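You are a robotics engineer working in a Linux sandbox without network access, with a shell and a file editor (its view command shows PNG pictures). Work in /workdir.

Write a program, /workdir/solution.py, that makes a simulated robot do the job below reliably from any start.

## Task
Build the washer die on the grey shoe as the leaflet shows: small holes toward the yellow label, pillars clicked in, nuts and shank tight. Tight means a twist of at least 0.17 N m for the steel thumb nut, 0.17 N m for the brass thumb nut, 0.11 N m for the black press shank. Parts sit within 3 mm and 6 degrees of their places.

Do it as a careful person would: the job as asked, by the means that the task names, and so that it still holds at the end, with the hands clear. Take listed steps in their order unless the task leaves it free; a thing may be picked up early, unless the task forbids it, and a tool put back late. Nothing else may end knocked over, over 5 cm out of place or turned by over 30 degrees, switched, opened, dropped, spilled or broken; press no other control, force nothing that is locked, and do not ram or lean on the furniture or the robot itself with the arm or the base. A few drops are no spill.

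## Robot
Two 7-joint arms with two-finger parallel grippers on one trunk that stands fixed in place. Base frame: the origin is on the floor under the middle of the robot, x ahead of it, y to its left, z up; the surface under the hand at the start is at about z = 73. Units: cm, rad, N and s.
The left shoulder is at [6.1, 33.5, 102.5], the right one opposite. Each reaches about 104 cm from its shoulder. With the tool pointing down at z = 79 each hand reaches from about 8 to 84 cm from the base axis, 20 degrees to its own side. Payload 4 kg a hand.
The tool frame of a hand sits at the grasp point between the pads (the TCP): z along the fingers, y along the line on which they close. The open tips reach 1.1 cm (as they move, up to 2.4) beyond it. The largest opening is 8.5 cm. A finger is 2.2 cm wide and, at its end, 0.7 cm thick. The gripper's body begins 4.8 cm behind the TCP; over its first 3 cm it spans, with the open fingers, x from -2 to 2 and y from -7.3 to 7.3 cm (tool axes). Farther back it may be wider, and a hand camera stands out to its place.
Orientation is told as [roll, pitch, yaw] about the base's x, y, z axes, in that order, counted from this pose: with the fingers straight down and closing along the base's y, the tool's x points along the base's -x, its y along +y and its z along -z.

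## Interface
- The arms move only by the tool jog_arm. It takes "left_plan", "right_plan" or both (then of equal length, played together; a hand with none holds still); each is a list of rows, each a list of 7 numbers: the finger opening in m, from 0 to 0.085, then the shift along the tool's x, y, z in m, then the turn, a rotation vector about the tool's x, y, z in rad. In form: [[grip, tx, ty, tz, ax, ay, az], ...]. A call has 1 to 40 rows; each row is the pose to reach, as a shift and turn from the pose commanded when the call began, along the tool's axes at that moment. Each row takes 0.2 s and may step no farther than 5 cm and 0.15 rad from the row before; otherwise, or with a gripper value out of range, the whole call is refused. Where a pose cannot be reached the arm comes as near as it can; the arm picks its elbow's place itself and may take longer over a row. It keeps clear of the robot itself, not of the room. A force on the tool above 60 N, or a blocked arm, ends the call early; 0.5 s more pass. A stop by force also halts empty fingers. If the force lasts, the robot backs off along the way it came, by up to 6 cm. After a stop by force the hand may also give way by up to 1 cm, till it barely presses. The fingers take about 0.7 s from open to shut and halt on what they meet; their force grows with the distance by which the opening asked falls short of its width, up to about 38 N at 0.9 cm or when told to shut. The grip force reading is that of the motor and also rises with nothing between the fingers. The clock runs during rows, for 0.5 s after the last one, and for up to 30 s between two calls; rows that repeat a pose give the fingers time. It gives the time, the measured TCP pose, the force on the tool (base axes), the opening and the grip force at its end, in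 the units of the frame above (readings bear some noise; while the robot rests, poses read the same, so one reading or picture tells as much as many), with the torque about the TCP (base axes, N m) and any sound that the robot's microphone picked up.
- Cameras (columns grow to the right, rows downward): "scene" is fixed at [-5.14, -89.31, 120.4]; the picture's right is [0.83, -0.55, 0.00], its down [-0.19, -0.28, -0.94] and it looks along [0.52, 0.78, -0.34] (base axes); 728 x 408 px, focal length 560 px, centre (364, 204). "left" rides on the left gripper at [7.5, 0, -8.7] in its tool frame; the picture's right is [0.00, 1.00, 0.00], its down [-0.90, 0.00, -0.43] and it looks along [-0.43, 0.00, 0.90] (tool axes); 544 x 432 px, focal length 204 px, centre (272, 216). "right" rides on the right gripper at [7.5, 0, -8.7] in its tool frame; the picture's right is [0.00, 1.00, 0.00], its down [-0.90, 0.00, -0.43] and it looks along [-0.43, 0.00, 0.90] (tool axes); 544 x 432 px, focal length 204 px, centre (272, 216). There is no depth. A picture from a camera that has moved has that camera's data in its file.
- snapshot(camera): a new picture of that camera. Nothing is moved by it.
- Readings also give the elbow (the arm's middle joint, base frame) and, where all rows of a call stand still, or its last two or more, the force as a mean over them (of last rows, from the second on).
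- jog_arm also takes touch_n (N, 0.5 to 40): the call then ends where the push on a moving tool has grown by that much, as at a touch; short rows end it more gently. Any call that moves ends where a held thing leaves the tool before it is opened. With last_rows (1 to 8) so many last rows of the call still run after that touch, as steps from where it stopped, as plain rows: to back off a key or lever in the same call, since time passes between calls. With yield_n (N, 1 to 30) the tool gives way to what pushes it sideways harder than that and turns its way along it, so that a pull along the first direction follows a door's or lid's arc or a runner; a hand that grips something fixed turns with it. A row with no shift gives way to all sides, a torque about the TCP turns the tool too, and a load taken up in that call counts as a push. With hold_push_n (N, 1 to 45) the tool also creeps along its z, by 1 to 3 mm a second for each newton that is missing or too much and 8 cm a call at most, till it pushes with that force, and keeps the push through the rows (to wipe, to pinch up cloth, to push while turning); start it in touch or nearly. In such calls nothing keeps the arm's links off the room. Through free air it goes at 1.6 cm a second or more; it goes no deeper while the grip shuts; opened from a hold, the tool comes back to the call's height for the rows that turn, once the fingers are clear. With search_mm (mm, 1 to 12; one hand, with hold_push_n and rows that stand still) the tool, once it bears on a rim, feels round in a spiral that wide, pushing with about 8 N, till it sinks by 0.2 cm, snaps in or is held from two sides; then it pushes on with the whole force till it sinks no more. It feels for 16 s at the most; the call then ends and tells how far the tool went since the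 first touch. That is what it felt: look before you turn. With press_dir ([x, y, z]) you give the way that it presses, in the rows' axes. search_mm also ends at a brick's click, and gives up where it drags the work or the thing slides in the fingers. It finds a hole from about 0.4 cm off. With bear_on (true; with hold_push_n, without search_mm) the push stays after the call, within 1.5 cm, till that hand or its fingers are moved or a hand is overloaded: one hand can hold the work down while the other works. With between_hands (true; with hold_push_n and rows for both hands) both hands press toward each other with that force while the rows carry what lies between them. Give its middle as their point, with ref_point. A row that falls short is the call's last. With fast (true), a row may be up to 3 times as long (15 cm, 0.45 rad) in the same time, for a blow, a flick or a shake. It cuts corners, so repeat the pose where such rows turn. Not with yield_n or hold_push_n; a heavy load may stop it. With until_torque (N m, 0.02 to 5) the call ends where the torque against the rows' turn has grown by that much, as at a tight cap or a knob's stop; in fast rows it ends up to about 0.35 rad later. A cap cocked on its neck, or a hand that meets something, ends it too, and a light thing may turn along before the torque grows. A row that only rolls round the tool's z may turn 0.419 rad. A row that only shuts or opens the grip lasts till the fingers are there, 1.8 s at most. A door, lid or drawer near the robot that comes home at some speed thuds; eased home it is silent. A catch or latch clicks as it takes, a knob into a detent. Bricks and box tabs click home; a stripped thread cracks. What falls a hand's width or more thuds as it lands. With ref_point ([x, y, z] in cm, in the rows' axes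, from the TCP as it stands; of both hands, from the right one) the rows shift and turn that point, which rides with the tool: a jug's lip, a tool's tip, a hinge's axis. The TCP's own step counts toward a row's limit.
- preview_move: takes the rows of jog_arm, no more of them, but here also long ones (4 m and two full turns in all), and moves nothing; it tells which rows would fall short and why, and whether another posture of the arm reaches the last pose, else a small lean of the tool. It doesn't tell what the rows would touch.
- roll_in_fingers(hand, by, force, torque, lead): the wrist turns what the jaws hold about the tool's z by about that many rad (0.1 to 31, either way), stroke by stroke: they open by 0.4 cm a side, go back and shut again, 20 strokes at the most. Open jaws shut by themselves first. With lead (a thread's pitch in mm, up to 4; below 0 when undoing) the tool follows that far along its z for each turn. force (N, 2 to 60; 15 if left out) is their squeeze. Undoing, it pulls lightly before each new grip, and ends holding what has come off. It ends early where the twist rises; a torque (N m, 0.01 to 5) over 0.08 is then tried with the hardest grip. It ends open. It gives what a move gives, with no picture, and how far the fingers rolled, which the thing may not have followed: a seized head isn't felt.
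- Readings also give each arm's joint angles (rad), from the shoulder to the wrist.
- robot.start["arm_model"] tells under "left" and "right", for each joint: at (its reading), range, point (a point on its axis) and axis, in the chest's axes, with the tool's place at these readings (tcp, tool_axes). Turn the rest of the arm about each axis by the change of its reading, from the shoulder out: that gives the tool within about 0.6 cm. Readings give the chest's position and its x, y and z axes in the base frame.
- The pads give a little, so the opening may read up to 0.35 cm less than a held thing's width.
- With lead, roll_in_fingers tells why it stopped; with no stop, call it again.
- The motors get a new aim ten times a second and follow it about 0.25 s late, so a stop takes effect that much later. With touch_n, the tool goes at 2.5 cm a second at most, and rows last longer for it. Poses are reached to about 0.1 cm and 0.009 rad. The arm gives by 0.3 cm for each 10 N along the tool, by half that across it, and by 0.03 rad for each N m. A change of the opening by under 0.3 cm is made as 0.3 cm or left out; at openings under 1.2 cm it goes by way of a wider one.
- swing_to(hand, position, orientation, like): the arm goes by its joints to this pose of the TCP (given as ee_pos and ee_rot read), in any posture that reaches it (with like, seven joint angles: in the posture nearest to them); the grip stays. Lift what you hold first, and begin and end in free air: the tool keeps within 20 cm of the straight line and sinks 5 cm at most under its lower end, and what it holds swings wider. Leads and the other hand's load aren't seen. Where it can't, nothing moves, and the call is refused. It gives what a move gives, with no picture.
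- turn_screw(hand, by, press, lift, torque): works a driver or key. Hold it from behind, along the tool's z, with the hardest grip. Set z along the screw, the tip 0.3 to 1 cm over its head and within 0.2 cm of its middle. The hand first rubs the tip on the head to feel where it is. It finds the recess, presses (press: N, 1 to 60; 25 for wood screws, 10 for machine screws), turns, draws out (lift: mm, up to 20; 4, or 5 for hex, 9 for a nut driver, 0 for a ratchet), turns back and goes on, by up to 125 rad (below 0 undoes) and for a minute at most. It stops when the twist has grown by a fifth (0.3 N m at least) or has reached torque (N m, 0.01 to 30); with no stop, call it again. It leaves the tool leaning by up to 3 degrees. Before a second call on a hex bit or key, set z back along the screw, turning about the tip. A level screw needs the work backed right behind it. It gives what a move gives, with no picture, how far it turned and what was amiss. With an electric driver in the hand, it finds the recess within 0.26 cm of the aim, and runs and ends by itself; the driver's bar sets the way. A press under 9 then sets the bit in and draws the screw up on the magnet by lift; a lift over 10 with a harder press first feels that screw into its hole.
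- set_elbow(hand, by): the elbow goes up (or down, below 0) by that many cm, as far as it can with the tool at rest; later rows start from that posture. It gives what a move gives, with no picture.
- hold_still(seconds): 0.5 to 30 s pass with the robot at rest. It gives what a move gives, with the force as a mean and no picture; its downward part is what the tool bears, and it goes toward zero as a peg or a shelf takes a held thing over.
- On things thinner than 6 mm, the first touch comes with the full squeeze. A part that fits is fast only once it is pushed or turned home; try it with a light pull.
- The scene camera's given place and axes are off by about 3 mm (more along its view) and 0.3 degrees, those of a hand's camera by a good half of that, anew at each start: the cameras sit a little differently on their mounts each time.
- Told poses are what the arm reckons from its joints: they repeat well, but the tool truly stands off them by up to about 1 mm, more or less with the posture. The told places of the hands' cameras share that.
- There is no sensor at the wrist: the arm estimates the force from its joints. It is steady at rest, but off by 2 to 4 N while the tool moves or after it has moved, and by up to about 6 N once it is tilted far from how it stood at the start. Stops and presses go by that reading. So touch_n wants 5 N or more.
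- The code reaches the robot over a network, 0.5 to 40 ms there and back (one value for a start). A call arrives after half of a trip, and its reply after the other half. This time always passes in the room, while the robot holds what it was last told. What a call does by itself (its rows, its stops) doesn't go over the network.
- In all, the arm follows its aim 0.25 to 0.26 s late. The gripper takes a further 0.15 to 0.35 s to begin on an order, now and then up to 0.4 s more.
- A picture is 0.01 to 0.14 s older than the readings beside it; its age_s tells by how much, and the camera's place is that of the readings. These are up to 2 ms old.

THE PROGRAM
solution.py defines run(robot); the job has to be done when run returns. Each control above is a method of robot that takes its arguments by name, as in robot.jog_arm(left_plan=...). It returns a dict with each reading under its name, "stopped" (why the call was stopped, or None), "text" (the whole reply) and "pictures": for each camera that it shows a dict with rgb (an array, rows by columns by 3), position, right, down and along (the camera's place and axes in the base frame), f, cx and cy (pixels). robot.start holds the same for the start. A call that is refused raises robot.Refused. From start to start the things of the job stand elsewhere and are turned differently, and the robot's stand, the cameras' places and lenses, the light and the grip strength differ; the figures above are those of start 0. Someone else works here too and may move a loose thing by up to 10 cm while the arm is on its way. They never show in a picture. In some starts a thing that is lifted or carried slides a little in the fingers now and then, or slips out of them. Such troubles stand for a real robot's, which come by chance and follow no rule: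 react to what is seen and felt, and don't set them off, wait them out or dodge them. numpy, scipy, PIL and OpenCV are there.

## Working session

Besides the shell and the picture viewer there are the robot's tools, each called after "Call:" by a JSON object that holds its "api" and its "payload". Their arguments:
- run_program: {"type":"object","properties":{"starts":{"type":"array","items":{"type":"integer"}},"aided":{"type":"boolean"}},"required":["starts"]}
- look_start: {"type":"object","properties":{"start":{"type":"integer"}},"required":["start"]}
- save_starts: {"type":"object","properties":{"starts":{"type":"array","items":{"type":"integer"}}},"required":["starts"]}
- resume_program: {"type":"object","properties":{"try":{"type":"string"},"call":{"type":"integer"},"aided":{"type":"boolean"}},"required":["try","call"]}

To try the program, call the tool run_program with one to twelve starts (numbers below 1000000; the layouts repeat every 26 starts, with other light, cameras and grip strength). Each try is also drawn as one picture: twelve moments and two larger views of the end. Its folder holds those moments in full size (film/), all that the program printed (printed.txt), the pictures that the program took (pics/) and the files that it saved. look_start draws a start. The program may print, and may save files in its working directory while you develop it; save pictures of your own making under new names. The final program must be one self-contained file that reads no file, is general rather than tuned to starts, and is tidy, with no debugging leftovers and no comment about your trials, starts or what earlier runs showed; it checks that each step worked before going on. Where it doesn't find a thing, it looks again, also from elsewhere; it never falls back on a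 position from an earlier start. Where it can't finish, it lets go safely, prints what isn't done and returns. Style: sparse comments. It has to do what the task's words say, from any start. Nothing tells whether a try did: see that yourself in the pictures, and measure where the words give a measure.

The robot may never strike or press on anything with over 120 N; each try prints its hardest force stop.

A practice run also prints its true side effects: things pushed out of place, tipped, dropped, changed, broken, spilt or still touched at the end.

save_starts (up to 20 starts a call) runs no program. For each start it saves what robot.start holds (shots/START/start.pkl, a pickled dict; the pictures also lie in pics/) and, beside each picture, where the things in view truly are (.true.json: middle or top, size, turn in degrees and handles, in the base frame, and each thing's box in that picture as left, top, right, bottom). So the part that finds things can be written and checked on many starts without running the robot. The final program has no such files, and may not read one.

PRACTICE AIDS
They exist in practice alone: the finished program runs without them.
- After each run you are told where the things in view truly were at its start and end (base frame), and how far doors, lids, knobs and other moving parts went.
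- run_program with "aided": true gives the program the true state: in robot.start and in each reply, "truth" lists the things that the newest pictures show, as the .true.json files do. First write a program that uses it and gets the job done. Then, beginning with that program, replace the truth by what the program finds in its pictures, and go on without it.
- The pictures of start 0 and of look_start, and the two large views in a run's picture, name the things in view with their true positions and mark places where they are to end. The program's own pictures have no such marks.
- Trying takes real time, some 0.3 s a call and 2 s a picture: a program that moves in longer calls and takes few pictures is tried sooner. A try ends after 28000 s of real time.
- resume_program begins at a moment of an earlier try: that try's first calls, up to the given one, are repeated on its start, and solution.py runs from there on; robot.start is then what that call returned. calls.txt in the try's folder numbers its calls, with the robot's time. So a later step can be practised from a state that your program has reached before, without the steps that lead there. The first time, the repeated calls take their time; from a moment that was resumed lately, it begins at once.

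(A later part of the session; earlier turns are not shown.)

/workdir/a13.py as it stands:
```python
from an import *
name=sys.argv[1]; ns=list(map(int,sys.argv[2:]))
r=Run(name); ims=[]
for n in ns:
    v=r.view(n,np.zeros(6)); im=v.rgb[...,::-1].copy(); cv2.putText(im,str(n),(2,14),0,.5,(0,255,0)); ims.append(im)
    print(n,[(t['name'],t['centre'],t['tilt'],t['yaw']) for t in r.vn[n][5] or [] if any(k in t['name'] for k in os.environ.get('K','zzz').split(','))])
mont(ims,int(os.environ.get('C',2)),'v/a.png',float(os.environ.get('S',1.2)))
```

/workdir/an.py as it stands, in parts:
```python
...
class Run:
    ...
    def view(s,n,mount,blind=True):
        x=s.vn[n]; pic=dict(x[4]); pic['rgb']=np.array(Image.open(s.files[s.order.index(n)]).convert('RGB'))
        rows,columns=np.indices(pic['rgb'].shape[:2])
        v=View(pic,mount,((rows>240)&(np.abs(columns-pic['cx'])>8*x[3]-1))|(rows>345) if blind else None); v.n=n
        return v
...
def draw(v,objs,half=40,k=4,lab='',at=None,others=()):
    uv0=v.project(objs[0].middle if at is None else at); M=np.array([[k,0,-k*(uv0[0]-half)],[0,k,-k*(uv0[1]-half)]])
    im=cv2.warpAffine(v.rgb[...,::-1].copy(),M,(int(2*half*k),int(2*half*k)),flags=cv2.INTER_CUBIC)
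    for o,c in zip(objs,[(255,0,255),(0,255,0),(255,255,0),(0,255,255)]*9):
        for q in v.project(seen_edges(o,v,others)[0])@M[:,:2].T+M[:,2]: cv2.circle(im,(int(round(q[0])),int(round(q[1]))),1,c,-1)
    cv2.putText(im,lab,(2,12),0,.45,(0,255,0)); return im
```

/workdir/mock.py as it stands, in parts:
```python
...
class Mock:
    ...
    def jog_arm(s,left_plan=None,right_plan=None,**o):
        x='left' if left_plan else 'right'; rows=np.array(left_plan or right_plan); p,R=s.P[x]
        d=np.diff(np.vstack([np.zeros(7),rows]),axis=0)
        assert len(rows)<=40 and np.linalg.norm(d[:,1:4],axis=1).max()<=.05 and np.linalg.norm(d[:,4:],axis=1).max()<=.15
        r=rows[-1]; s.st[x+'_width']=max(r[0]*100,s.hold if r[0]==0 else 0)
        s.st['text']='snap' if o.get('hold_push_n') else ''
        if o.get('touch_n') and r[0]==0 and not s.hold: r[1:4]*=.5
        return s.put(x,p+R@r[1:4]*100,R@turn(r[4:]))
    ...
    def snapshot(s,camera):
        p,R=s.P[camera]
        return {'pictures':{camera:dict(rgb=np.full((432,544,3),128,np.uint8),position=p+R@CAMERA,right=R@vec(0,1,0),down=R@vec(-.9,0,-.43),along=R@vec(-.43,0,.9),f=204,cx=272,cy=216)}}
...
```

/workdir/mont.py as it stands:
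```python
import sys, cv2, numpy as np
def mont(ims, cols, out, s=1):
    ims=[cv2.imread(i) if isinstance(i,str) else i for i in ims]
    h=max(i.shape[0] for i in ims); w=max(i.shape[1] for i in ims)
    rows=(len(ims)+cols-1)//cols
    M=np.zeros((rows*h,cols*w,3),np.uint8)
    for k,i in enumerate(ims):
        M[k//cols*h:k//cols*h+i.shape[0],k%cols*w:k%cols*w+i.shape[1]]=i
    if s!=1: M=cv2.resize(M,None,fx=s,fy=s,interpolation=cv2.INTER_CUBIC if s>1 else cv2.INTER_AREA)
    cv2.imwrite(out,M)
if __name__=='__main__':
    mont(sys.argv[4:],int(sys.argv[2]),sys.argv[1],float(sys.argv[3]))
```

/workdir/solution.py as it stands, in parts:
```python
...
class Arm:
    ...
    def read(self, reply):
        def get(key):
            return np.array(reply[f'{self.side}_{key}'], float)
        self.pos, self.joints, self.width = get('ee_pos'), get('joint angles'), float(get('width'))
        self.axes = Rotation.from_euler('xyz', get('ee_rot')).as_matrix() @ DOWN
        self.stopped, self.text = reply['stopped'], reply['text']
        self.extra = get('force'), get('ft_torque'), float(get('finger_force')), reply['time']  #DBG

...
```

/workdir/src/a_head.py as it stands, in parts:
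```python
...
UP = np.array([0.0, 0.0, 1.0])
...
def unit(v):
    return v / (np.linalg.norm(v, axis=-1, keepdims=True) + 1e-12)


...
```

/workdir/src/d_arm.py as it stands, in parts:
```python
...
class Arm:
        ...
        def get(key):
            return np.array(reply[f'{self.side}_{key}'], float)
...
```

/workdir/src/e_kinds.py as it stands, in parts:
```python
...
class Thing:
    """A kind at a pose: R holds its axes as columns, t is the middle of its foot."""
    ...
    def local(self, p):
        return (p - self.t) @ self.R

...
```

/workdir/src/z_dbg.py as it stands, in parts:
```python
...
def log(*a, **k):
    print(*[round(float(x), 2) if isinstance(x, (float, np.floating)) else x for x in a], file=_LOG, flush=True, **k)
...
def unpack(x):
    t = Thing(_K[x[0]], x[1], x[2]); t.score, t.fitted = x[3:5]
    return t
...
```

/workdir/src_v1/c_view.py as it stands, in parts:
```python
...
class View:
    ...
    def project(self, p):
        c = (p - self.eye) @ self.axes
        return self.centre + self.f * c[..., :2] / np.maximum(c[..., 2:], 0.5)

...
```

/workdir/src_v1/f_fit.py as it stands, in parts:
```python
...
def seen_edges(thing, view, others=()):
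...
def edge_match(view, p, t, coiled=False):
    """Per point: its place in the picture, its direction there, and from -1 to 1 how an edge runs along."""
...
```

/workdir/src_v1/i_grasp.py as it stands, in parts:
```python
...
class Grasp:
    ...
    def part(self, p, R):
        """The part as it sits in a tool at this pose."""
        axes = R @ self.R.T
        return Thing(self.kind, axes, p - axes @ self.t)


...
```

View /workdir/v/a.png

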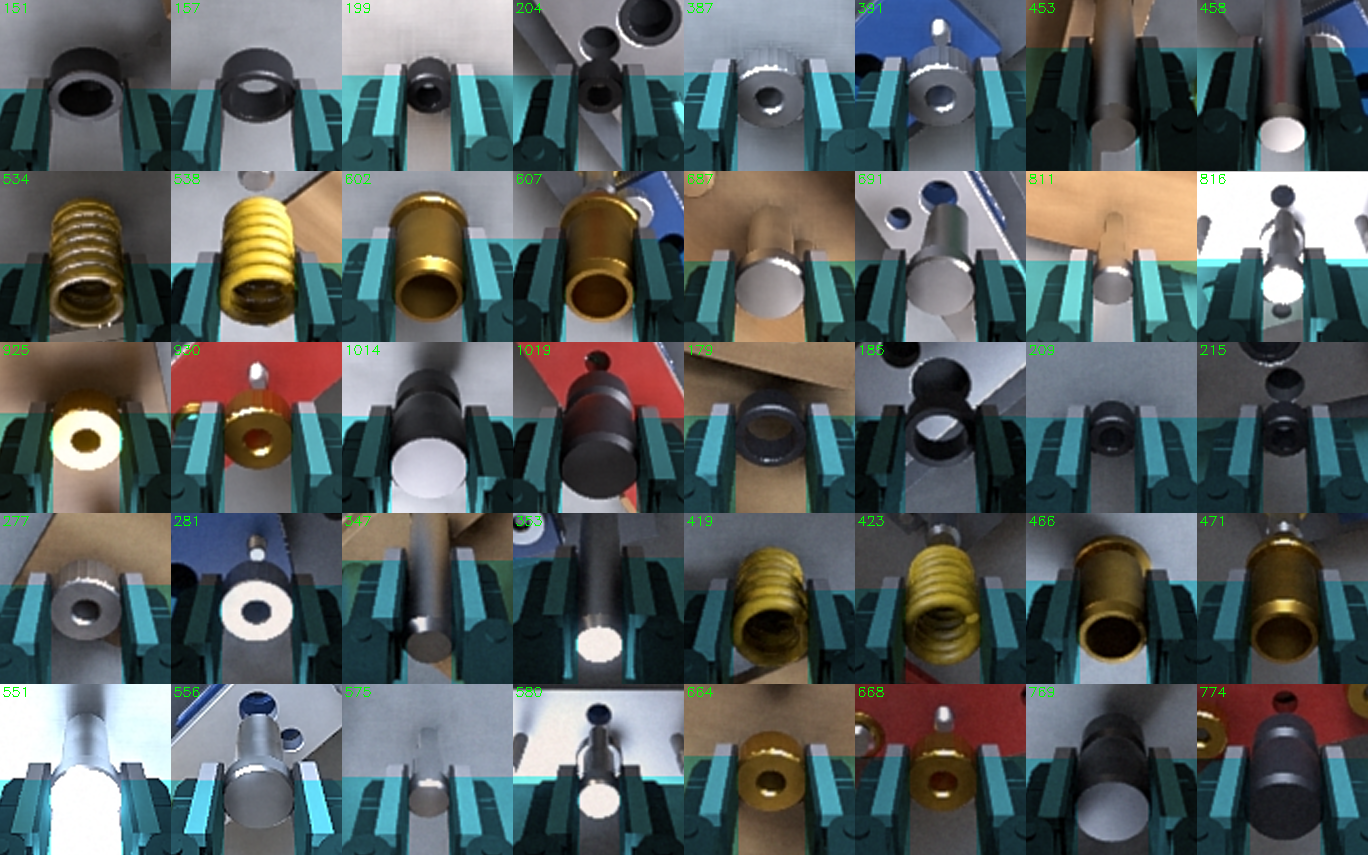

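```bash
cd /workdir && cat > a16.py <<'E'
from an import *
def slide_profile(part,view,ds):
    out=[]
    for d in ds:
        th=Thing(part.kind,part.R,part.t-UP*d)
        p,t=seen_edges(th,view)
        uv,dd,m=edge_match(view,p,t,th.solid.coiled)
        down=view.project(p-0.1*UP)-uv
        w=np.abs(dd[:,0]*unit(down)[:,1]-dd[:,1]*unit(down)[:,0])**2/(np.hypot(*dd.T)+1e-9)
        top=th.local(p)[:,2]>th.kind.height-0.3 if th.level else np.ones(len(p),bool)
        w=w*np.where(top,1,W)
        out.append((m*w).sum()/(w.sum()+1e-9))
    return np.array(out)
W=float(sys.argv[1])
res=collections.defaultdict(list)
for name in ['010_start%d'%s for s in (0,2,3,5,7,9,10)]:
    r=Run(name); g=None
    for x in r.notes:
        if x[0]=='grip': g=x; n=0
        elif x[0]=='hold' and g is not None and n<2:
            n+=1
            t0=unpack(g[6])
            if not t0.kind.round: continue
            th=Thing(t0.kind,x[4]@g[4].T@t0.R,x[3]+x[4]@(g[4].T@(t0.t-g[3])))
            v=r.view(x[1],x[5]); ds=np.arange(-1.5,3.2,0.05)
            s=slide_profile(th,v,ds); k=s.argmax(); far=np.abs(ds-ds[k])>0.35
            res[t0.kind.name].append(f'{ds[k]:.2f}({s[k]:.2f}/{s[far].max():.2f})'+(f'[{name[9:]}:{x[1]}]' if abs(ds[k])>0.26 else ''))
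for k,v in res.items(): print(k,' '.join(v))
E
python3 a16.py 1
```

```text
large die ring -0.05(0.68/0.28) -0.05(0.67/0.25) 0.05(0.66/0.37) 0.15(0.69/0.33) 0.10(0.66/0.27) 0.05(0.65/0.32) -0.05(0.72/0.54) -0.05(0.67/0.30) 0.00(0.54/0.23) 0.05(0.64/0.37)
small die ring 0.15(0.41/0.33) 0.05(0.57/0.35) 0.15(0.67/0.38) 0.00(0.40/0.22) 0.05(0.62/0.31) -0.15(0.42/0.28) -0.25(0.37/0.33) -0.10(0.80/0.31) -0.10(0.47/0.28) -0.20(0.43/0.24) 0.15(0.35/0.32)
steel thumb nut -0.10(0.91/0.36) -0.20(0.71/0.30) -0.05(0.64/0.31) -0.05(0.70/0.29) -0.10(0.80/0.38) -0.05(0.72/0.32) 0.15(0.57/0.34) -0.15(0.93/0.35) 0.05(0.59/0.37) 0.05(0.58/0.39) -0.10(0.74/0.36) 0.05(0.72/0.38) -0.20(0.49/0.33) 0.10(0.45/0.33) -0.20(0.91/0.40) -0.05(0.72/0.36) 0.00(0.54/0.34) 0.05(0.49/0.32)
guide pillar 0.10(0.73/0.54) 0.10(0.52/0.16) 0.20(0.60/0.28) 2.65(0.22/0.12)[2:375] 2.55(0.19/0.18)[2:387] -0.05(0.55/0.12) 0.05(0.77/0.14) 0.00(0.59/0.18) 0.00(0.43/0.03) -0.05(0.44/0.36) -0.60(0.60/0.57)[7:360] -0.05(0.68/0.04) 0.00(0.29/0.18) 0.10(0.31/0.18) 0.25(0.60/0.08) -1.05(0.50/0.39)[10:591] 0.25(0.16/0.09)
die spring -0.25(0.56/0.48) -0.30(0.52/0.46)[0:446] 0.05(0.58/0.35) 2.00(0.55/0.54)[3:565] 0.15(0.56/0.43) 0.05(0.45/0.39) -0.10(0.50/0.48) 0.25(0.64/0.50) 0.20(0.44/0.39) 0.50(0.74/0.71)[7:618] 0.30(0.46/0.44)[9:371] 0.15(0.54/0.52) -0.20(0.55/0.47) -0.40(0.66/0.54)[10:684] 0.10(0.56/0.47)
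guide bush -0.20(0.46/0.38) -0.25(0.51/0.43) -0.20(0.53/0.53) 0.10(0.57/0.53) -0.25(0.45/0.45) 0.00(0.46/0.43) 0.10(0.63/0.63) 0.15(0.58/0.46) 0.20(0.52/0.38) -0.15(0.54/0.30) 0.05(0.56/0.47) 0.10(0.52/0.44)
large punch 0.25(0.49/0.13) 0.15(0.41/0.13) 0.15(0.56/0.19) 0.10(0.48/0.33) 0.00(0.52/0.43) 0.20(0.52/0.16) 0.05(0.33/0.19)
small punch 0.00(0.54/0.23) 0.20(0.55/0.28) 0.00(0.34/0.15) -0.10(0.47/0.38) -0.10(0.64/0.21)
brass thumb nut 0.05(0.51/0.38) -0.15(0.96/0.37) 0.05(0.52/0.46) 0.10(0.56/0.42) -0.10(0.90/0.69) 0.00(0.53/0.43) 0.00(0.76/0.36) 0.10(0.84/0.56) 0.00(0.63/0.27) -0.05(0.85/0.45) -0.20(0.75/0.26) -0.10(0.86/0.30) 0.05(0.63/0.36) 0.05(0.69/0.32) 0.20(0.57/0.46)
press shank -0.15(0.78/0.37) -0.05(0.79/0.49) 0.05(0.70/0.42) -0.10(0.49/0.26) 0.00(0.66/0.32) -0.20(0.67/0.48) -0.05(0.61/0.34) -0.15(0.61/0.29) 0.15(0.67/0.29)
```

```bash
cd /workdir && L=runs/010_start3/log.txt; n=$(grep -n 'MOVE <large punch' $L | head -1 | cut -d: -f1); sed -n "$n,+24p" $L | sed -E 's/ T \[[^]]*\]//' | cut -c1-150; grep -n -E 'MOVE <large punch|MOVE <small die' $L | cut -c1-200; n=$(grep -n 'MOVE <small die' $L | head -1 | cut -d: -f1); sed -n "$n,+190p" $L | grep -E 'feel|held|base|seen' | sed 's/  feel //g; s/left //g; s/yaw.*//g; s/spin.*score//; s/xy //' | tr '\n' ';' | cut -c1-1500;  K='large punch,large round' C=3 S=0.8 python3 a13.py 010_start3 683 687 691 204 215 233
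```

```text
MOVE <large punch [ 63.74 -29.37  76.34] tilt 0 yaw -0.0 s 0.59> right seat cost 0.29 slant 0 across 0 low 3.9 play 1.8
    #678 3736s l swing  [45.58 20.07 93.87] F [ 0.6  0.3 -1. ] w 8.48 t 1711 
    #679 3744s l swing  [ 34.08  45.99 100.02] F [ 0.7  1.9 -1.5] w 8.48 t 1719 
    #680 3746s r jog_a  [ 34.01 -46.02 100.03] F [-0.3  0.2  1. ] w 6.43 t 1721 
    #681 3749s r swing  [ 48.87 -37.65  93.33] F [0.9 0.5 0.3] w 6.43 t 1725 
    #682 3753s r swing  [ 63.76 -29.41  86.61] F [ 0.3  1.2 -0.1] w 6.43 t 1728 
    #683 look right [ 69.09 -24.01  95.44]
  seen <large punch [ 63.77 -29.33  76.34] tilt 0 yaw -0.0 s 0.42> moved [ 0.03  0.04 -0.  ]
    #684 3756s r jog_a  [ 63.76 -29.36  81.85] F [0.7 0.4 1. ] w 4.22 t 1730 
    #685 3758s r jog_a {'touch_n': 6} [ 63.8  -29.29  80.19] F [0.4 0.9 0.8] w 4.22 t 1732 
    #686 3761s r jog_a  [ 63.79 -29.28  80.2 ] F [0.6 0.5 0.8] w 2.4 t 1734 
  gripped 2.4 off [ 0.05 -0.02 -0.02]
    #687 look right [ 69.11 -23.9   88.99]
    #688 3765s r jog_a  [ 63.76 -29.4   82.69] F [-0.3  0.5 -1. ] w 2.4 t 1736 
    #689 3768s r jog_a  [ 63.78 -29.33  86.48] F [ 0.4  0.6 -2. ] w 2.4 t 1737 
    #690 3772s r swing  [58.14 -5.92 89.82] F [ 1.2  0.2 -0.7] w 2.4 t 1740 
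    #691 look right [61.91  0.66 98.51]
  held: moved 0.15 [0.09 0.12 0.  ] spin [-0.  0.  0.] score 0.36
  base: moved [-0.03  0.04 -0.  ] yaw -0.14 agr 0.8
    #692 3775s r jog_a  [57.9  -5.9  89.82] F [ 0.4  0.  -2.5] w 2.4 t 1741 
    #693 3778s r jog_a {'touch_n': 6} [57.93 -5.89 87.51] F [ 1.1  0.8 -0.6] w 2.4 t 1744 
    #694 3782s r jog_a  [57.96 -5.89 87.41] F [ 0.2 -0.1  4.3] w 2.4 t 1745 
  feel 0 left 4.21 xy [0.04 0.02] yaw -0.06
    #695 3788s r jog_a  [57.93 -5.87 87.41] F [-1.3  0.   4.5] w 2.4 t 1747 
  feel 1 left 4.21 xy [0.01 0.04] yaw -0.06
259:MOVE <small die ring [ 36.24 -42.33  73.6 ] tilt 0 yaw -0.0 s 0.75> right seat cost 0.6 slant 0 across 0 low 0.55 play 1.8
458:MOVE <small die ring [42.03  2.04 73.6 ] tilt 0 yaw 30.0 s 1.00> right seat cost 0.24 slant 0 across 0 low 0.55 play 1.8
1000:MOVE <large punch [ 63.74 -29.37  76.34] tilt 0 yaw -0.0 s 0.59> right seat cost 0.29 slant 0 across 0 low 3.9 play 1.8
1187:MOVE <large punch [42.01 -6.02 75.44] tilt 0 yaw 105.0 s 1.00> right seat cost 0.1 slant 0 across 0 low 3.9 play 1.8
  seen <small die ring [ 36.24 -42.33  73.6 ] tilt 0 ;  held: moved 0.02 [-0.02  0.01  0.  ]  0.34;  base: moved [ 0.06 -0.04  0.  ] ;0 1.2 [ 0.01 -0.02] ;0 1.2 [ 0.02 -0.02] ;1 1.19 [ 0.02 -0.02] ;2 1.19 [ 0.   -0.03] ;3 1.19 [0.07 0.07] ;4 1.16 [-0.05  0.01] ;5 1.17 [ 0.06 -0.06] ;6 1.18 [0.04 0.1 ] ;  held: moved 0.09 [0.09 0.02 0.  ]  0.54;7 1.2 [-0.01 -0.1 ] ;8 1.16 [0.11 0.02] ;9 1.18 [-0.12  0.03] ;10 1.17 [ 0.11 -0.12] ;11 1.15 [0.06 0.15] ;12 1.17 [-0.1  -0.11] ;13 1.14 [ 0.17 -0.02] ;14 1.15 [-0.09  0.15] ;  held: moved 0.06 [ 0.02  0.06 -0.  ]  0.5;15 1.12 [-0.05 -0.15] ;16 1.17 [0.21 0.12] ;17 1.12 [-0.22  0.  ] ;18 1.13 [ 0.22 -0.15] ;19 1.14 [0.08 0.24] ;20 1.14 [-0.14 -0.2 ] ;21 1.13 [0.3  0.03] ;22 1.11 [-0.25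  0.22] ;  held: moved 0.04 [-0.03  0.03  0.  ]  0.5;23 1.11 [ 0.04 -0.29] ;24 1.12 [0.21 0.3 ] ;25 1.12 [-0.3  -0.13] ;26 1.1 [ 0.39 -0.19] ;27 1.08 [-0.11  0.34] ;28 1.1 [-0.14 -0.41] ;29 1.1 [0.45 0.18] ;30 1.1 [-0.41  0.12] ;  held: moved 0.09 [-0.09  0.01  0.  ]  0.28;  base: moved [ 0.04 -0.04  0.  ] ;0 1.15 [-0.02 -0.02] ;0 1.1 [-0.01  0.01] ;1 1.1 [0.01 0.02] ;2 1.06 [ 0.04 -0.04] ;3 1.08 [0.03 0.05] ;4 1.08 [-0.08  0.01] ;5 1.08 [0.11 0.01] ;6 1.07 [-0.03  0.06] ;  held: moved 0.02 [ 0.02  0.   -0.  ]  0.54;7 1.09 [-0.04 -0.08] ;8 1.06 [0.16 0.04] ;9 1.09 [-0.08  0.02] ;10 1.06 [ 0.05 -0.17] ;11 1.05 [0.08 0.13] ;12 1.07 [-0.13 -0.1 ] ;13 1.05 [0.19 0.  ] ;14 1.05 [-0.1   0.09] ;  held: moved 0.04 [-0.04 -0.02 -0.  ]  0.44;15 1.04 [ 0.03 -0.17] ;
683 [('large round punch', [63.8, -29.4, 76.3], 0, -87.0)]
687 [('large round punch', [63.8, -29.4, 76.3], 1, -87.0)]
691 [('large round punch', [58.3, -6.1, 85.8], 5, -70.0)]
204 [('large round punch', [63.8, -29.4, 76.3], 0, -87.0)]Traceback (most recent call last):
  File "/workdir/a13.py", line 5, in <module>
    v=r.view(n,np.zeros(6)); im=v.rgb[...,::-1].copy(); cv2.putText(im,str(n),(2,14),0,.5,(0,255,0)); ims.append(im)
  File "/workdir/an.py", line 12, in view
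    x=s.vn[n]; pic=dict(x[4]); pic['rgb']=np.array(Image.open(s.files[s.order.index(n)]).convert('RGB'))
      ~~~~^^^
KeyError: 215
```

View /workdir/v/a.png

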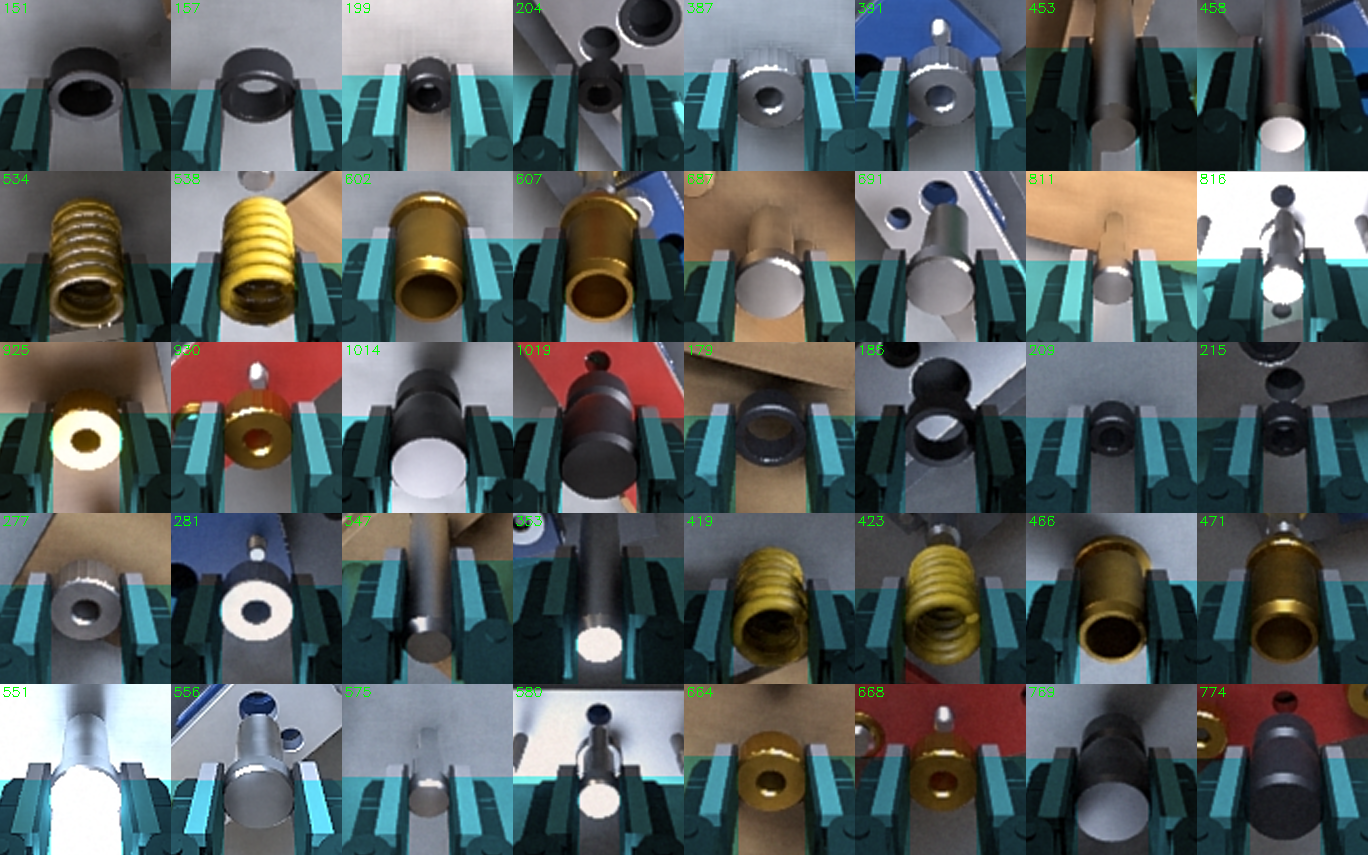

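```bash
cd /workdir && cat > a17.py <<'E'
import sys,re,collections,glob
res=collections.defaultdict(list)
for f in sorted(glob.glob(f'runs/{sys.argv[1]}_start*/log.txt')):
    s=f.split('start')[1].split('/')[0]; cur=None; rows=[]
    def flush():
        if cur and rows:
            hops=sum(h>0 for h,_,_ in rows); first=next((l for h,l,_ in rows if h>0),None)
            k=max((i for i,(h,_,_) in enumerate(rows) if h>0),default=None)
            res[cur].append('.' if not hops else f'{s}:{hops}@{first}{rows[k][2]}')
    for l in open(f):
        m=re.match(r'MOVE <([a-z ]+) \[',l)
        if m: flush(); cur=m.group(1); rows=[]
        m=re.match(r'  feel (\d+) left (\S+) xy (\[.*?\])',l)
        if m: rows.append((int(m.group(1)),float(m.group(2)),re.sub(r'\s+',' ',m.group(3))))
    flush()
for k,v in res.items(): print(k,' '.join(v))
E
python3 a17.py 010; cat > a18.py <<'E'
from an import *
r=Run(sys.argv[1]); ims=[]
for x in r.notes:
    if x[0]=='hold' and x[1] in map(int,sys.argv[2:]):
        th=unpack(x[6]); v=r.view(x[1],x[5]); base=[unpack(t) for t in x[8] if t[0]==os.environ.get('B','die plate')]
        ims.append(draw(v,[th]+base,32,5,str(x[1]),others=[th]))
mont(ims,4,'v/a.png')
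E
python3 a18.py 010_start3 204 216 225 234 245 257 287
```

```text
die plate . . . . . . .
large die ring . . . . 5:31@1.18[-0.07 0.03] . 9:4@1.17[-0.04 -0. ]
small die ring 0:3@1.18[0.03 0.05] 10:1@0.91[-0.04 0.01] 2:8@1.19[0.08 0.07] 3:60@1.19[-0.41 0.07] . 5:1@0.92[-0.04 0.02] 7:1@0.91[-0.05 -0. ] .
stripper plate . . . . . . .
steel thumb nut . . . . . . . . . . . 7:4@0.91[-0.04 0.01] . .
guide pillar . . . . 2:3@1.73[0.01 0.04] 2:60@2.66[-0.39 0.16] . . . . 7:60@1.54[-0.17 0.13] 7:1@1.15[-0.01 -0.02] . . 9:2@1.61[ 0.07 -0.07]
die spring . . . . . . . . . . . .
guide bush . . . . . . . . . . . .
punch plate . . . 5:30@2.9[-0.06 -0. ] . .
large punch . . 3:60@4.21[-0.4 0.13] . . 9:1@3.85[-0. 0.09]
small punch . . . . .
spacer plate . . . . .
top plate . . . . .
brass thumb nut . . . . . . . . . .
press shank . . . .
```

View /workdir/v/a.png

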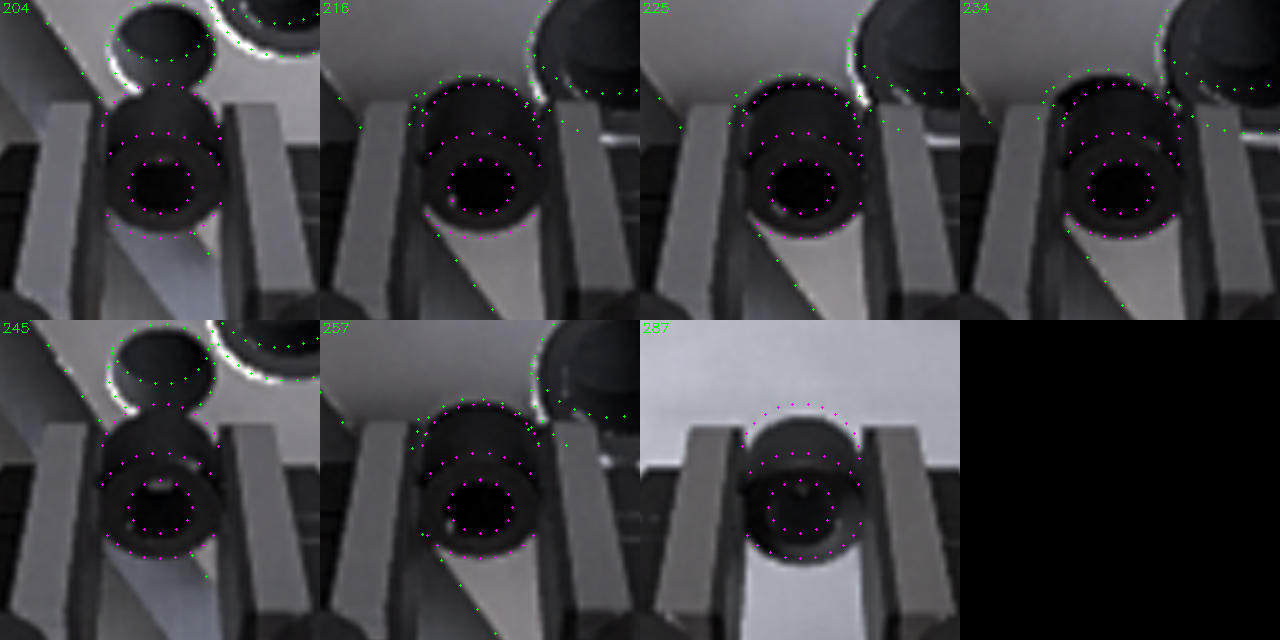

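```bash
cd /workdir && L=runs/010_start5/log.txt; n=$(grep -n 'MOVE <large die' $L | head -1 | cut -d: -f1); sed -n "$n,+130p" $L | awk '/sits/{exit} {print}' | grep -E 'feel|held|base|seen' | sed 's/  feel //g; s/left //g; s/yaw.*//g; s/spin.*score//; s/xy //' | tr '\n' ';' | cut -c1-1300; echo; L=runs/010_start3/log.txt; n=$(grep -n 'MOVE <small die' $L | head -1 | cut -d: -f1); sed -n "$n,+60p" $L | grep jog | sed -E 's/ T \[[^]]*\]//' | cut -c14-90 | tail -n +7 | head -16; n=$(grep -n 'MOVE <small die' $L | tail -1 | cut -d: -f1); sed -n "$n,+26p" $L | grep -E 'jog|held|base|feel' | sed -E 's/ T \[[^]]*\]//' | cut -c1-110 | tail -n +6
```

```text
  seen <large die ring [37.09 -7.88 73.6 ] tilt 0 ;  held: moved 0.06 [ 0.04 -0.03  0.  ]  0.51;  base: moved [-0.    0.05  0.  ] ;0 1.2 [-0.02  0.01] ;0 1.2 [-0.01  0.01] ;1 1.18 [ 0.01 -0.  ] ;2 1.19 [ 0.05 -0.05] ;3 1.16 [0.07 0.09] ;4 1.14 [-0.02 -0.  ] ;5 1.17 [ 0.05 -0.08] ;6 1.18 [0.05 0.06] ;  held: moved 0.02 [ 0.01 -0.01  0.  ]  0.47;7 1.14 [-0.04 -0.11] ;8 1.17 [ 0.14 -0.02] ;9 1.08 [-0.09  0.01] ;10 1.13 [ 0.07 -0.13] ;11 1.17 [0.09 0.13] ;12 1.19 [-0.1  -0.11] ;13 1.14 [ 0.18 -0.01] ;14 1.14 [-0.07  0.12] ;  held: moved 0.03 [-0.01 -0.03  0.  ]  0.5;15 1.15 [-0.  -0.2] ;16 1.15 [0.19 0.12] ;17 1.16 [-0.17 -0.02] ;18 1.15 [ 0.19 -0.21] ;19 1.12 [0.03 0.16] ;20 1.15 [-0.08 -0.22] ;21 1.13 [0.32 0.04] ;22 1.12 [-0.2   0.18] ;  held: moved 0.04 [-0.   -0.04  0.  ]  0.54;23 1.13 [ 0.09 -0.3 ] ;24 1.14 [0.2 0.3] ;25 1.12 [-0.31 -0.15] ;26 1.11 [ 0.41 -0.17] ;27 1.12 [-0.13  0.41] ;28 1.12 [-0.09 -0.46] ;29 1.12 [0.43 0.21] ;30 1.12 [-0.39  0.07] ;  held: moved 0.03 [ 0.01 -0.03  0.  ]  0.55;  base: moved [-0.02  0.06 -0.  ] ;0 1.13 [ 0.01 -0.01] ;0 1.13 [ 0.02 -0.02] ;1 0.76 [-0.07  0.03] ;

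s r jog_a  [55.76 -6.02 81.95] F [1.2 0.5 0.5] w 1.6 t 430 
s r jog_a {'touch_n': 6} [55.83 -6.03 79.68] F [ 0.1  0.6 -0.2] w 1.6 t 432 
s r jog_a  [55.83 -6.04 79.43] F [-0.2  0.3  2.4] w 1.6 t 433 
s r jog_a  [55.84 -6.04 79.43] F [-1.2 -0.7  6.3] w 1.6 t 434 
s r jog_a  [55.84 -6.04 79.42] F [0.7 1.  4.4] w 1.6 t 437 
s r jog_a  [55.82 -6.05 79.42] F [0.7 1.5 3.8] w 1.6 t 439 
s r jog_a  [55.89 -5.95 79.42] F [-0.8  0.3  3.7] w 1.6 t 441 
s r jog_a  [55.77 -6.01 79.39] F [-1.5  0.7  4.2] w 1.6 t 443 
s r jog_a  [55.88 -6.08 79.4 ] F [-0.1  0.3  4. ] w 1.6 t 445 
s r jog_a  [55.86 -5.92 79.41] F [0.2 0.3 4.7] w 1.6 t 447 
s r jog_a  [55.81 -6.12 79.43] F [-0.9  0.8  4.8] w 1.6 t 449 
s r jog_a  [55.93 -6.   79.39] F [-1.9  0.2  5.1] w 1.6 t 452 
s r jog_a  [55.7  -5.99 79.41] F [ 0.3 -0.4  3.7] w 1.6 t 454 
s r jog_a  [55.93 -6.14 79.4 ] F [-0.2  0.   4.2] w 1.6 t 456 
s r jog_a  [55.88 -5.87 79.38] F [-0.9 -1.2  5.2] w 1.6 t 458 
s r jog_a  [55.72 -6.13 79.4 ] F [0.5 0.2 5. ] w 1.6 t 460 
    #314 1892s r jog_a  [41.95  2.01 79.49] F [ 1.1  0.8 -0.3] w 1.6 t 633 
  held: moved 0.05 [-0.05  0.01  0.  ] spin [ 0. -0.  0.] score 0.37
  base: moved [ 0.06 -0.04  0.  ] yaw 0.04 agr 0.78
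    #317 1908s r jog_a  [55.82 -6.07 81.88] F [-0.3  3.1  0.4] w 1.6 t 640 
    #318 1912s r jog_a {'touch_n': 6} [55.78 -6.05 79.57] F [0.1 1.  0.1] w 1.6 t 643 
    #319 1915s r jog_a  [55.86 -6.03 79.26] F [-0.1  0.2  0.1] w 1.6 t 644 
  feel 0 left 1.09 xy [ 0.03 -0.02] yaw -0.24
    #320 1918s r jog_a  [55.81 -6.02 78.89] F [0.  1.6 0.1] w 1.6 t 646 
  feel 0 left 0.72 xy [-0.02 -0.01] yaw -0.24
    #321 1921s r jog_a  [55.82 -6.02 78.91] F [-0.1  1.4  0.2] w 2.5 t 647 
    #322 1923s r jog_a  [55.8  -6.03 80.97] F [ 0.9  0.5 -1.4] w 2.5 t 648 
    #323 1925s r jog_a  [55.79 -6.03 80.93] F [ 0.9  0.4 -1.4] w 0.0 t 650 
```

```bash
cd /workdir && for s in 0 1 8 9; do awk '/^MOVE/{split($0,a,"[<[]"); k=a[2]} /search_mm/{print FILENAME, k, $0}' runs/009_start$s/log.txt | sed -E 's/ T \[[^]]*\]//; s/runs.009_start//; s/.log.txt//; s/ +#[0-9]+ [0-9]+s . jog_a//' | cut -c1-260; done | head -24
```

```text
0 large die ring {'hold_push_n': 10, 'search_mm': 4} [57.96 -1.03 78.8 ] F [3.2 0.7 1.5] w 2.44 37.8 the right tool went since the first touch: [-0.17, -0.08, -0.38] | stopped in row 3 (right hand): it sank and bears again, or is held from two sides; the comma
0 small die ring {'hold_push_n': 10, 'search_mm': 4} [55.63 -0.8  78.97] F [ 4.   1.3 -0.3] w 1.57 37.7 the right tool went since the first touch: [-0.16, 0.17, -0.38] | stopped in row 3 (right hand): it sank and bears again, or is held from two sides; the com
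0 stripper plate {'hold_push_n': 10, 'search_mm': 4} [57.16 -0.9  79.38] F [ 2.2 -0.1 -1.2] w 5.4 38.1 the left tool went since the first touch: [-0.11, 0.06, -0.02] | stopped in row 3 (left hand): it sank and bears again, or is held from two sides; the comman
0 stripper plate {'hold_push_n': 10, 'search_mm': 4} [57.26 -1.02 79.08] F [ 0.4 -0.2 -1.2] w 5.4 38.3 the left tool went since the first touch: [0.09, -0.1, -0.29] | stopped in row 3 (left hand): it sank and bears again, or is held from two sides; the command
0 stripper plate {'hold_push_n': 10, 'search_mm': 4} [57.24 -1.   79.04] F [ 2.5 -1.1 -0.8] w 5.4 37.3 the left tool went since the first touch: [-0.01, 0.02, -0.04] | stopped in row 3 (left hand): it sank and bears again, or is held from two sides; the comman
0 stripper plate {'hold_push_n': 10, 'search_mm': 4} [57.23 -0.9  78.83] F [0.7 0.2 7.5] w 5.4 38.1 the left tool went since the first touch: [-0.03, 0.08, -0.19]
0 steel thumb nut {'hold_push_n': 10, 'search_mm': 4} [57.11  3.04 80.68] F [ 4.2 -1.8  5.8] w 2.41 38.0 the right tool went since the first touch: [-0.02, 0.02, -0.18]
0 steel thumb nut {'hold_push_n': 10, 'search_mm': 4} [57.16 -4.98 80.75] F [ 5.7 -1.8  4.8] w 2.32 38.3 the right tool went since the first touch: [-0.04, 0.01, -0.13]
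0 punch plate {'hold_push_n': 10, 'search_mm': 4} [57.14 -0.92 83.11] F [ 2.3 -1.4 -2.1] w 5.4 37.8 the left tool went since the first touch: [-0.11, 0.01, -0.18] | stopped in row 3 (left hand): it sank and bears again, or is held from two sides; the commanded
0 punch plate {'hold_push_n': 10, 'search_mm': 4} [57.25 -0.84 82.95] F [ -5.1 -11.1   5.7] w 5.4 37.8 the left tool went since the first touch: [0.09, 0.06, -0.15]
0 punch plate {'hold_push_n': 10, 'search_mm': 4} [57.11 -0.87 82.94] F [ 1.6 -0.7 -2.3] w 5.4 38.0 the left tool went since the first touch: [-0.13, 0.0, 0.0] | stopped in row 3 (left hand): it sank and bears again, or is held from two sides; the commanded po
0 punch plate {'hold_push_n': 10, 'search_mm': 4} [57.23 -0.87 82.92] F [ 0.   0.1 -2.9] w 5.4 37.7 the left tool went since the first touch: [0.09, -0.02, 0.0] | stopped in row 3 (left hand): it sank and bears again, or is held from two sides; the commanded p
8 small die ring {'hold_push_n': 10, 'search_mm': 4} [60.86 -0.93 78.87] F [ 0.2  0.7 -1.5] w 1.59 42.9 the right tool went since the first touch: [-0.05, -0.02, -0.47] | stopped in row 3 (right hand): it sank and bears again, or is held from two sides; the co
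8 steel thumb nut {'hold_push_n': 10, 'search_mm': 4} [62.23  3.07 80.83] F [ 1.1  2.  -2.3] w 2.32 43.2 the right tool went since the first touch: [-0.02, 0.01, -0.05] | stopped in row 3 (right hand): it sank and bears again, or is held from two sides; the co
8 steel thumb nut {'hold_push_n': 10, 'search_mm': 4} [62.23 -5.07 80.74] F [-4.9 -1.8  9. ] w 2.32 43.0 the right tool went since the first touch: [-0.01, -0.03, -0.12]
8 guide pillar {'hold_push_n': 10, 'search_mm': 4} [62.99  6.16 84.29] F [2.1 4.5 3.2] w 1.56 43.0 the right tool went since the first touch: [0.71, -0.77, 0.0]
8 guide pillar {'hold_push_n': 10, 'search_mm': 4} [63.75  5.68 84.3 ] F [3.  2.3 2.4] w 1.56 42.5 the right tool went since the first touch: [0.98, -0.36, 0.0]
8 guide pillar {'hold_push_n': 10, 'search_mm': 4} [63.58  5.72 84.28] F [-1.   3.2  4.5] w 1.56 42.4 the right tool went since the first touch: [-0.01, 0.04, 0.0]
8 guide pillar {'hold_push_n': 10, 'search_mm': 4} [63.56  5.68 84.26] F [-0.3  3.   2.6] w 1.56 42.4 the right tool went since the first touch: [0.02, 0.0, -0.01]
8 guide pillar {'hold_push_n': 10, 'search_mm': 4} [62.01 -9.36 82.7 ] F [ 1.   1.2 -1.2] w 1.59 42.8 the right tool went since the first touch: [-0.29, -0.4, -1.48] | stopped in row 3 (right hand): it sank and bears again, or is held from two sides; the comma
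8 guide pillar {'hold_push_n': 10, 'search_mm': 4} [62.43  6.74 82.86] F [-1.6  3.1 -3.1] w 1.56 43.5 the right tool went since the first touch: [0.11, -0.2, -1.47] | stopped in row 3 (right hand): it sank and bears again, or is held from two sides; the comman
8 brass thumb nut {'hold_push_n': 10, 'search_mm': 4} [62.33  3.03 86.62] F [-10.3   6.8   9.4] w 2.4 43.0 the left tool went since the first touch: [0.08, 0.02, -0.01]
8 brass thumb nut {'hold_push_n': 10, 'search_mm': 4} [62.05  3.04 86.62] F [ 1.4 -1.  -1.5] w 2.36 43.2 the left tool went since the first touch: [-0.27, 0.02, 0.01] | stopped in row 3 (left hand): it sank and bears again, or is held from two sides; the comma
8 brass thumb nut {'hold_push_n': 10, 'search_mm': 4} [62.22  3.02 86.59] F [-2.2  1.5  4.1] w 2.36 42.4 the left tool went since the first touch: [0.14, -0.04, -0.02]
```

```bash
cd /workdir && cp solution.py solution_010.py && sed -n '544,548p' runs/010_start5/calls.txt && sed -n '205,209p' runs/010_start3/calls.txt && cat > exp3.py <<'E'
import numpy as np
def run(robot):
    mode=open('/workdir/mode.txt').read().strip()
    s='left' if robot.start['time']>1000 else 'right'
    def show(tag,r):
        print(tag,r[s+'_ee_pos'],r[s+'_ee_rot'],'F',r[s+'_force'],'T',r[s+'_ft_torque'],'w',r[s+'_width'],r['stopped'] or '',[l for l in r['text'].split('\n') if 'since' in l])
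        return r
    def jog(tag,rows,g=0,**o): return show(tag,robot.jog_arm(**{s+'_plan':[[g,*[v/100 for v in r[:3]],*r[3:]] for r in rows]},**o))
    show('start',robot.start)
    if s=='right':
        jog('up',[[0,0,-0.4,0,0,0]]*2)
        jog('search',[[0,0,0,0,0,0]]*3,hold_push_n=8,search_mm=4)
        jog('rest',[[0,0,0,0,0,0]]*3)
        return
    if mode=='push':
        for k in range(4):
            r=jog('push',[[0,0,0.15*i,0,0,0] for i in (1,2,3,3,3)])
            if r[s+'_ee_pos'][2]<84.5: return
    for name,ax,a in (('pitch',1,0.012),('roll',0,0.02),('yaw',2,0.012)):
        rows=[]
        for v in (1,1,-1,-1,1,1,-1,-1,0,0):
            w=[0,0,0]; w[ax]=a*v; rows.append([0,0,0,*w])
        r=jog(name,rows)
        if r[s+'_ee_pos'][2]<84.5: return
E
cp exp3.py solution.py; echo push > mode.txt
```

```text
544 1484.7 s jog_arm
545 1485.0 s snapshot
546 1486.6 s jog_arm
547 1486.9 s snapshot
548 1489.3 s jog_arm
205 429.5 s jog_arm
206 431.8 s jog_arm
207 433.1 s jog_arm
208 434.4 s jog_arm
209 436.6 s jog_arm
```

Call:
{"api": "resume_program", "payload": {"try": "010_start5", "call": 547}}

```text
start 5: the program ran to its end; ended at 1496 s after 5 calls; force stops 0; side effects: wd holder is still touched; picture: runs/011_start5/film.png
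truly, at the start (base frame, cm): steel die plate middle [43.6, 32.1, 73.6], turned 100.0 degrees; small die ring middle [62.7, -14.1, 74.5], turned -68.0 degrees; large die ring middle [37.0, -7.9, 73.6], turned 126.0 degrees; blue stripper plate middle [39.5, 51.6, 73.5], turned -5.0 degrees; long punch plate middle [69.2, 32.5, 75.1], turned 99.0 degrees; green spacer plate middle [41.9, 13.8, 73.4], turned 166.0 degrees; red top plate middle [58.4, 42.9, 73.6], turned 75.0 degrees; small round punch middle [53.3, -11.7, 76.3], turned 160.0 degrees; large round punch middle [50.9, -29.0, 76.3], turned -12.0 degrees; yellow die spring middle [43.9, -23.4, 75.0], turned -173.0 degrees; brass guide bush middle [68.9, 4.5, 75.0], turned -74.0 degrees; yellow die spring middle [46.4, -18.0, 74.2], turned 97.0 degrees; brass guide bush middle [80.5, -18.8, 75.0], turned -54.0 degrees; steel thumb nut middle [43.0, -2.9, 73.7], turned 3.0 degrees; brass thumb nut middle [41.5, 2.5, 73.7], turned -63.0 degrees; guide pillar middle [70.0, -10.0, 78.9], turned -90.0 degrees
truly, at the end (base frame, cm): blue stripper plate middle [57.2, 9.0, 76.9], turned -90.0 degrees; long punch plate middle [57.3, 9.0, 84.3], turned -90.0 degrees; green spacer plate middle [41.9, 13.8, 73.4], turned 166.0 degrees; red top plate middle [58.4, 42.9, 73.6], turned 75.0 degrees; small round punch middle [53.3, -11.7, 76.3], turned 161.0 degrees; large round punch middle [50.9, -29.0, 76.3], turned -12.0 degrees; brass guide bush middle [57.2, 17.0, 81.2], turned 6.0 degrees; steel thumb nut middle [57.2, 5.0, 78.1], turned -76.0 degrees; brass thumb nut middle [41.5, 2.5, 73.7], turned -63.0 degrees; guide pillar middle [57.2, 17.0, 78.6], turned -75.0 degrees; brass thumb nut middle [47.8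, -34.1, 73.7], turned 34.0 degrees; guide pillar middle [57.2, 1.0, 78.6], turned 75.0 degrees; black press shank middle [79.0, -33.2, 74.2], turned -49.0 degrees; washer die leaflet middle [87.9, 12.2, 86.3], turned -90.0 degrees; die parts board middle [61.2, -20.5, 74.4], turned -90.0 degrees; orange washer pack middle [47.0, -68.5, 74.8], turned 0.0 degrees
start [57.24, 8.97, 84.91] [-0.002, -0.004, -1.573] F [-2.0, 0.4, 3.9] T [-0.16, 0.31, -0.06] w 5.4  []
push [57.27, 8.94, 84.9] [0.0, -0.004, -1.571] F [-3.5, 1.0, 10.0] T [-0.06, 0.34, -0.03] w 5.4  []
push [57.28, 8.92, 84.65] [0.003, 0.0, -1.571] F [-3.4, 0.9, 13.6] T [0.01, 0.38, 0.01] w 5.4  []
push [57.28, 8.91, 84.65] [0.003, -0.002, -1.571] F [-5.4, 2.4, 20.3] T [0.07, 0.45, 0.02] w 5.4  []
push [57.28, 8.91, 84.64] [0.005, -0.002, -1.571] F [-7.5, 3.7, 26.7] T [0.06, 0.49, 0.03] w 5.4  []
pitch [57.25, 8.94, 84.43] [0.007, -0.007, -1.571] F [-5.9, 3.5, 23.5] T [-0.07, 0.5, 0.04] w 5.4  []
```

```bash
cd /workdir && cat > exp3.py <<'E'
import numpy as np
def run(robot):
    s='left'
    def show(tag,r):
        print(tag,r[s+'_ee_pos'],r[s+'_ee_rot'],'F',r[s+'_force'],'T',r[s+'_ft_torque'],r['stopped'] or '')
        return r
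    def jog(tag,rows,g=0,**o): return show(tag,robot.jog_arm(**{s+'_plan':[[g,*[v/100 for v in r[:3]],*r[3:]] for r in rows]},**o))
    for name,ax,a in (('x',0,0.1),('y',1,0.1),('yaw',5,0.015),('roll',3,0.03),('pitch',4,0.015),('roll',3,0.06),('pitch',4,0.03)):
        rows=[]
        for v in (1,1,-1,-1,1,1,-1,-1,0,0):
            w=[0]*6; w[ax]=a*v; rows.append(w)
        r=jog(name,rows)
        if r[s+'_force'][2]<0:
            for k in range(6):
                r=jog('down',[[0,0,0.15*i,0,0,0] for i in (1,2,3,3)])
                if r[s+'_force'][2]>2: break
            if r[s+'_ee_pos'][2]<82.3: return
    r=jog('up',[[0,0,-0.5,0,0,0]]*2)
    r=jog('open',[[0]*6]*3,g=0.064)
    r=robot.snapshot(camera=s)
    print([(t['name'],t['centre'],t['tilt'],t['yaw']) for t in r['truth'] if 'bush' in t['name'] or 'punch plate' in t['name']])
E
cp exp3.py solution.py; python3 - <<'E'
from an import *
for s in (0,3,7,9,10,5):
    r=Run(f'010_start{s}')
    x=[x for x in r.notes if x[0]=='hold' and x[6][0]=='punch plate'][1]
    print(s,[(t['centre'],t['yaw']) for t in r.vn[x[1]][5] if 'bush' in t['name']],[(t['yaw']) for t in r.vn[x[1]][5] if 'pillar' in t['name']])
E
```

```text
0 [([57.2, 7.0, 81.2], -39.0), ([57.2, -9.0, 81.2], 108.0)] [89.0]
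3 [([57.2, 2.0, 81.2], 118.0), ([57.2, -14.0, 81.2], 52.0)] [-135.0]
7 [([62.2, 1.1, 81.2], 159.0), ([62.2, 17.0, 81.2], 153.0)] [-75.0]
9 [([57.2, -4.0, 81.2], -165.0), ([57.2, 12.0, 81.2], -43.0)] [-61.0]
10 [([62.2, 1.0, 81.2], 33.0), ([62.2, 17.0, 81.2], -154.0)] [-75.0]
5 [([57.2, 1.0, 81.2], -89.0), ([57.2, 17.0, 81.2], 5.0)] [-75.0]
```

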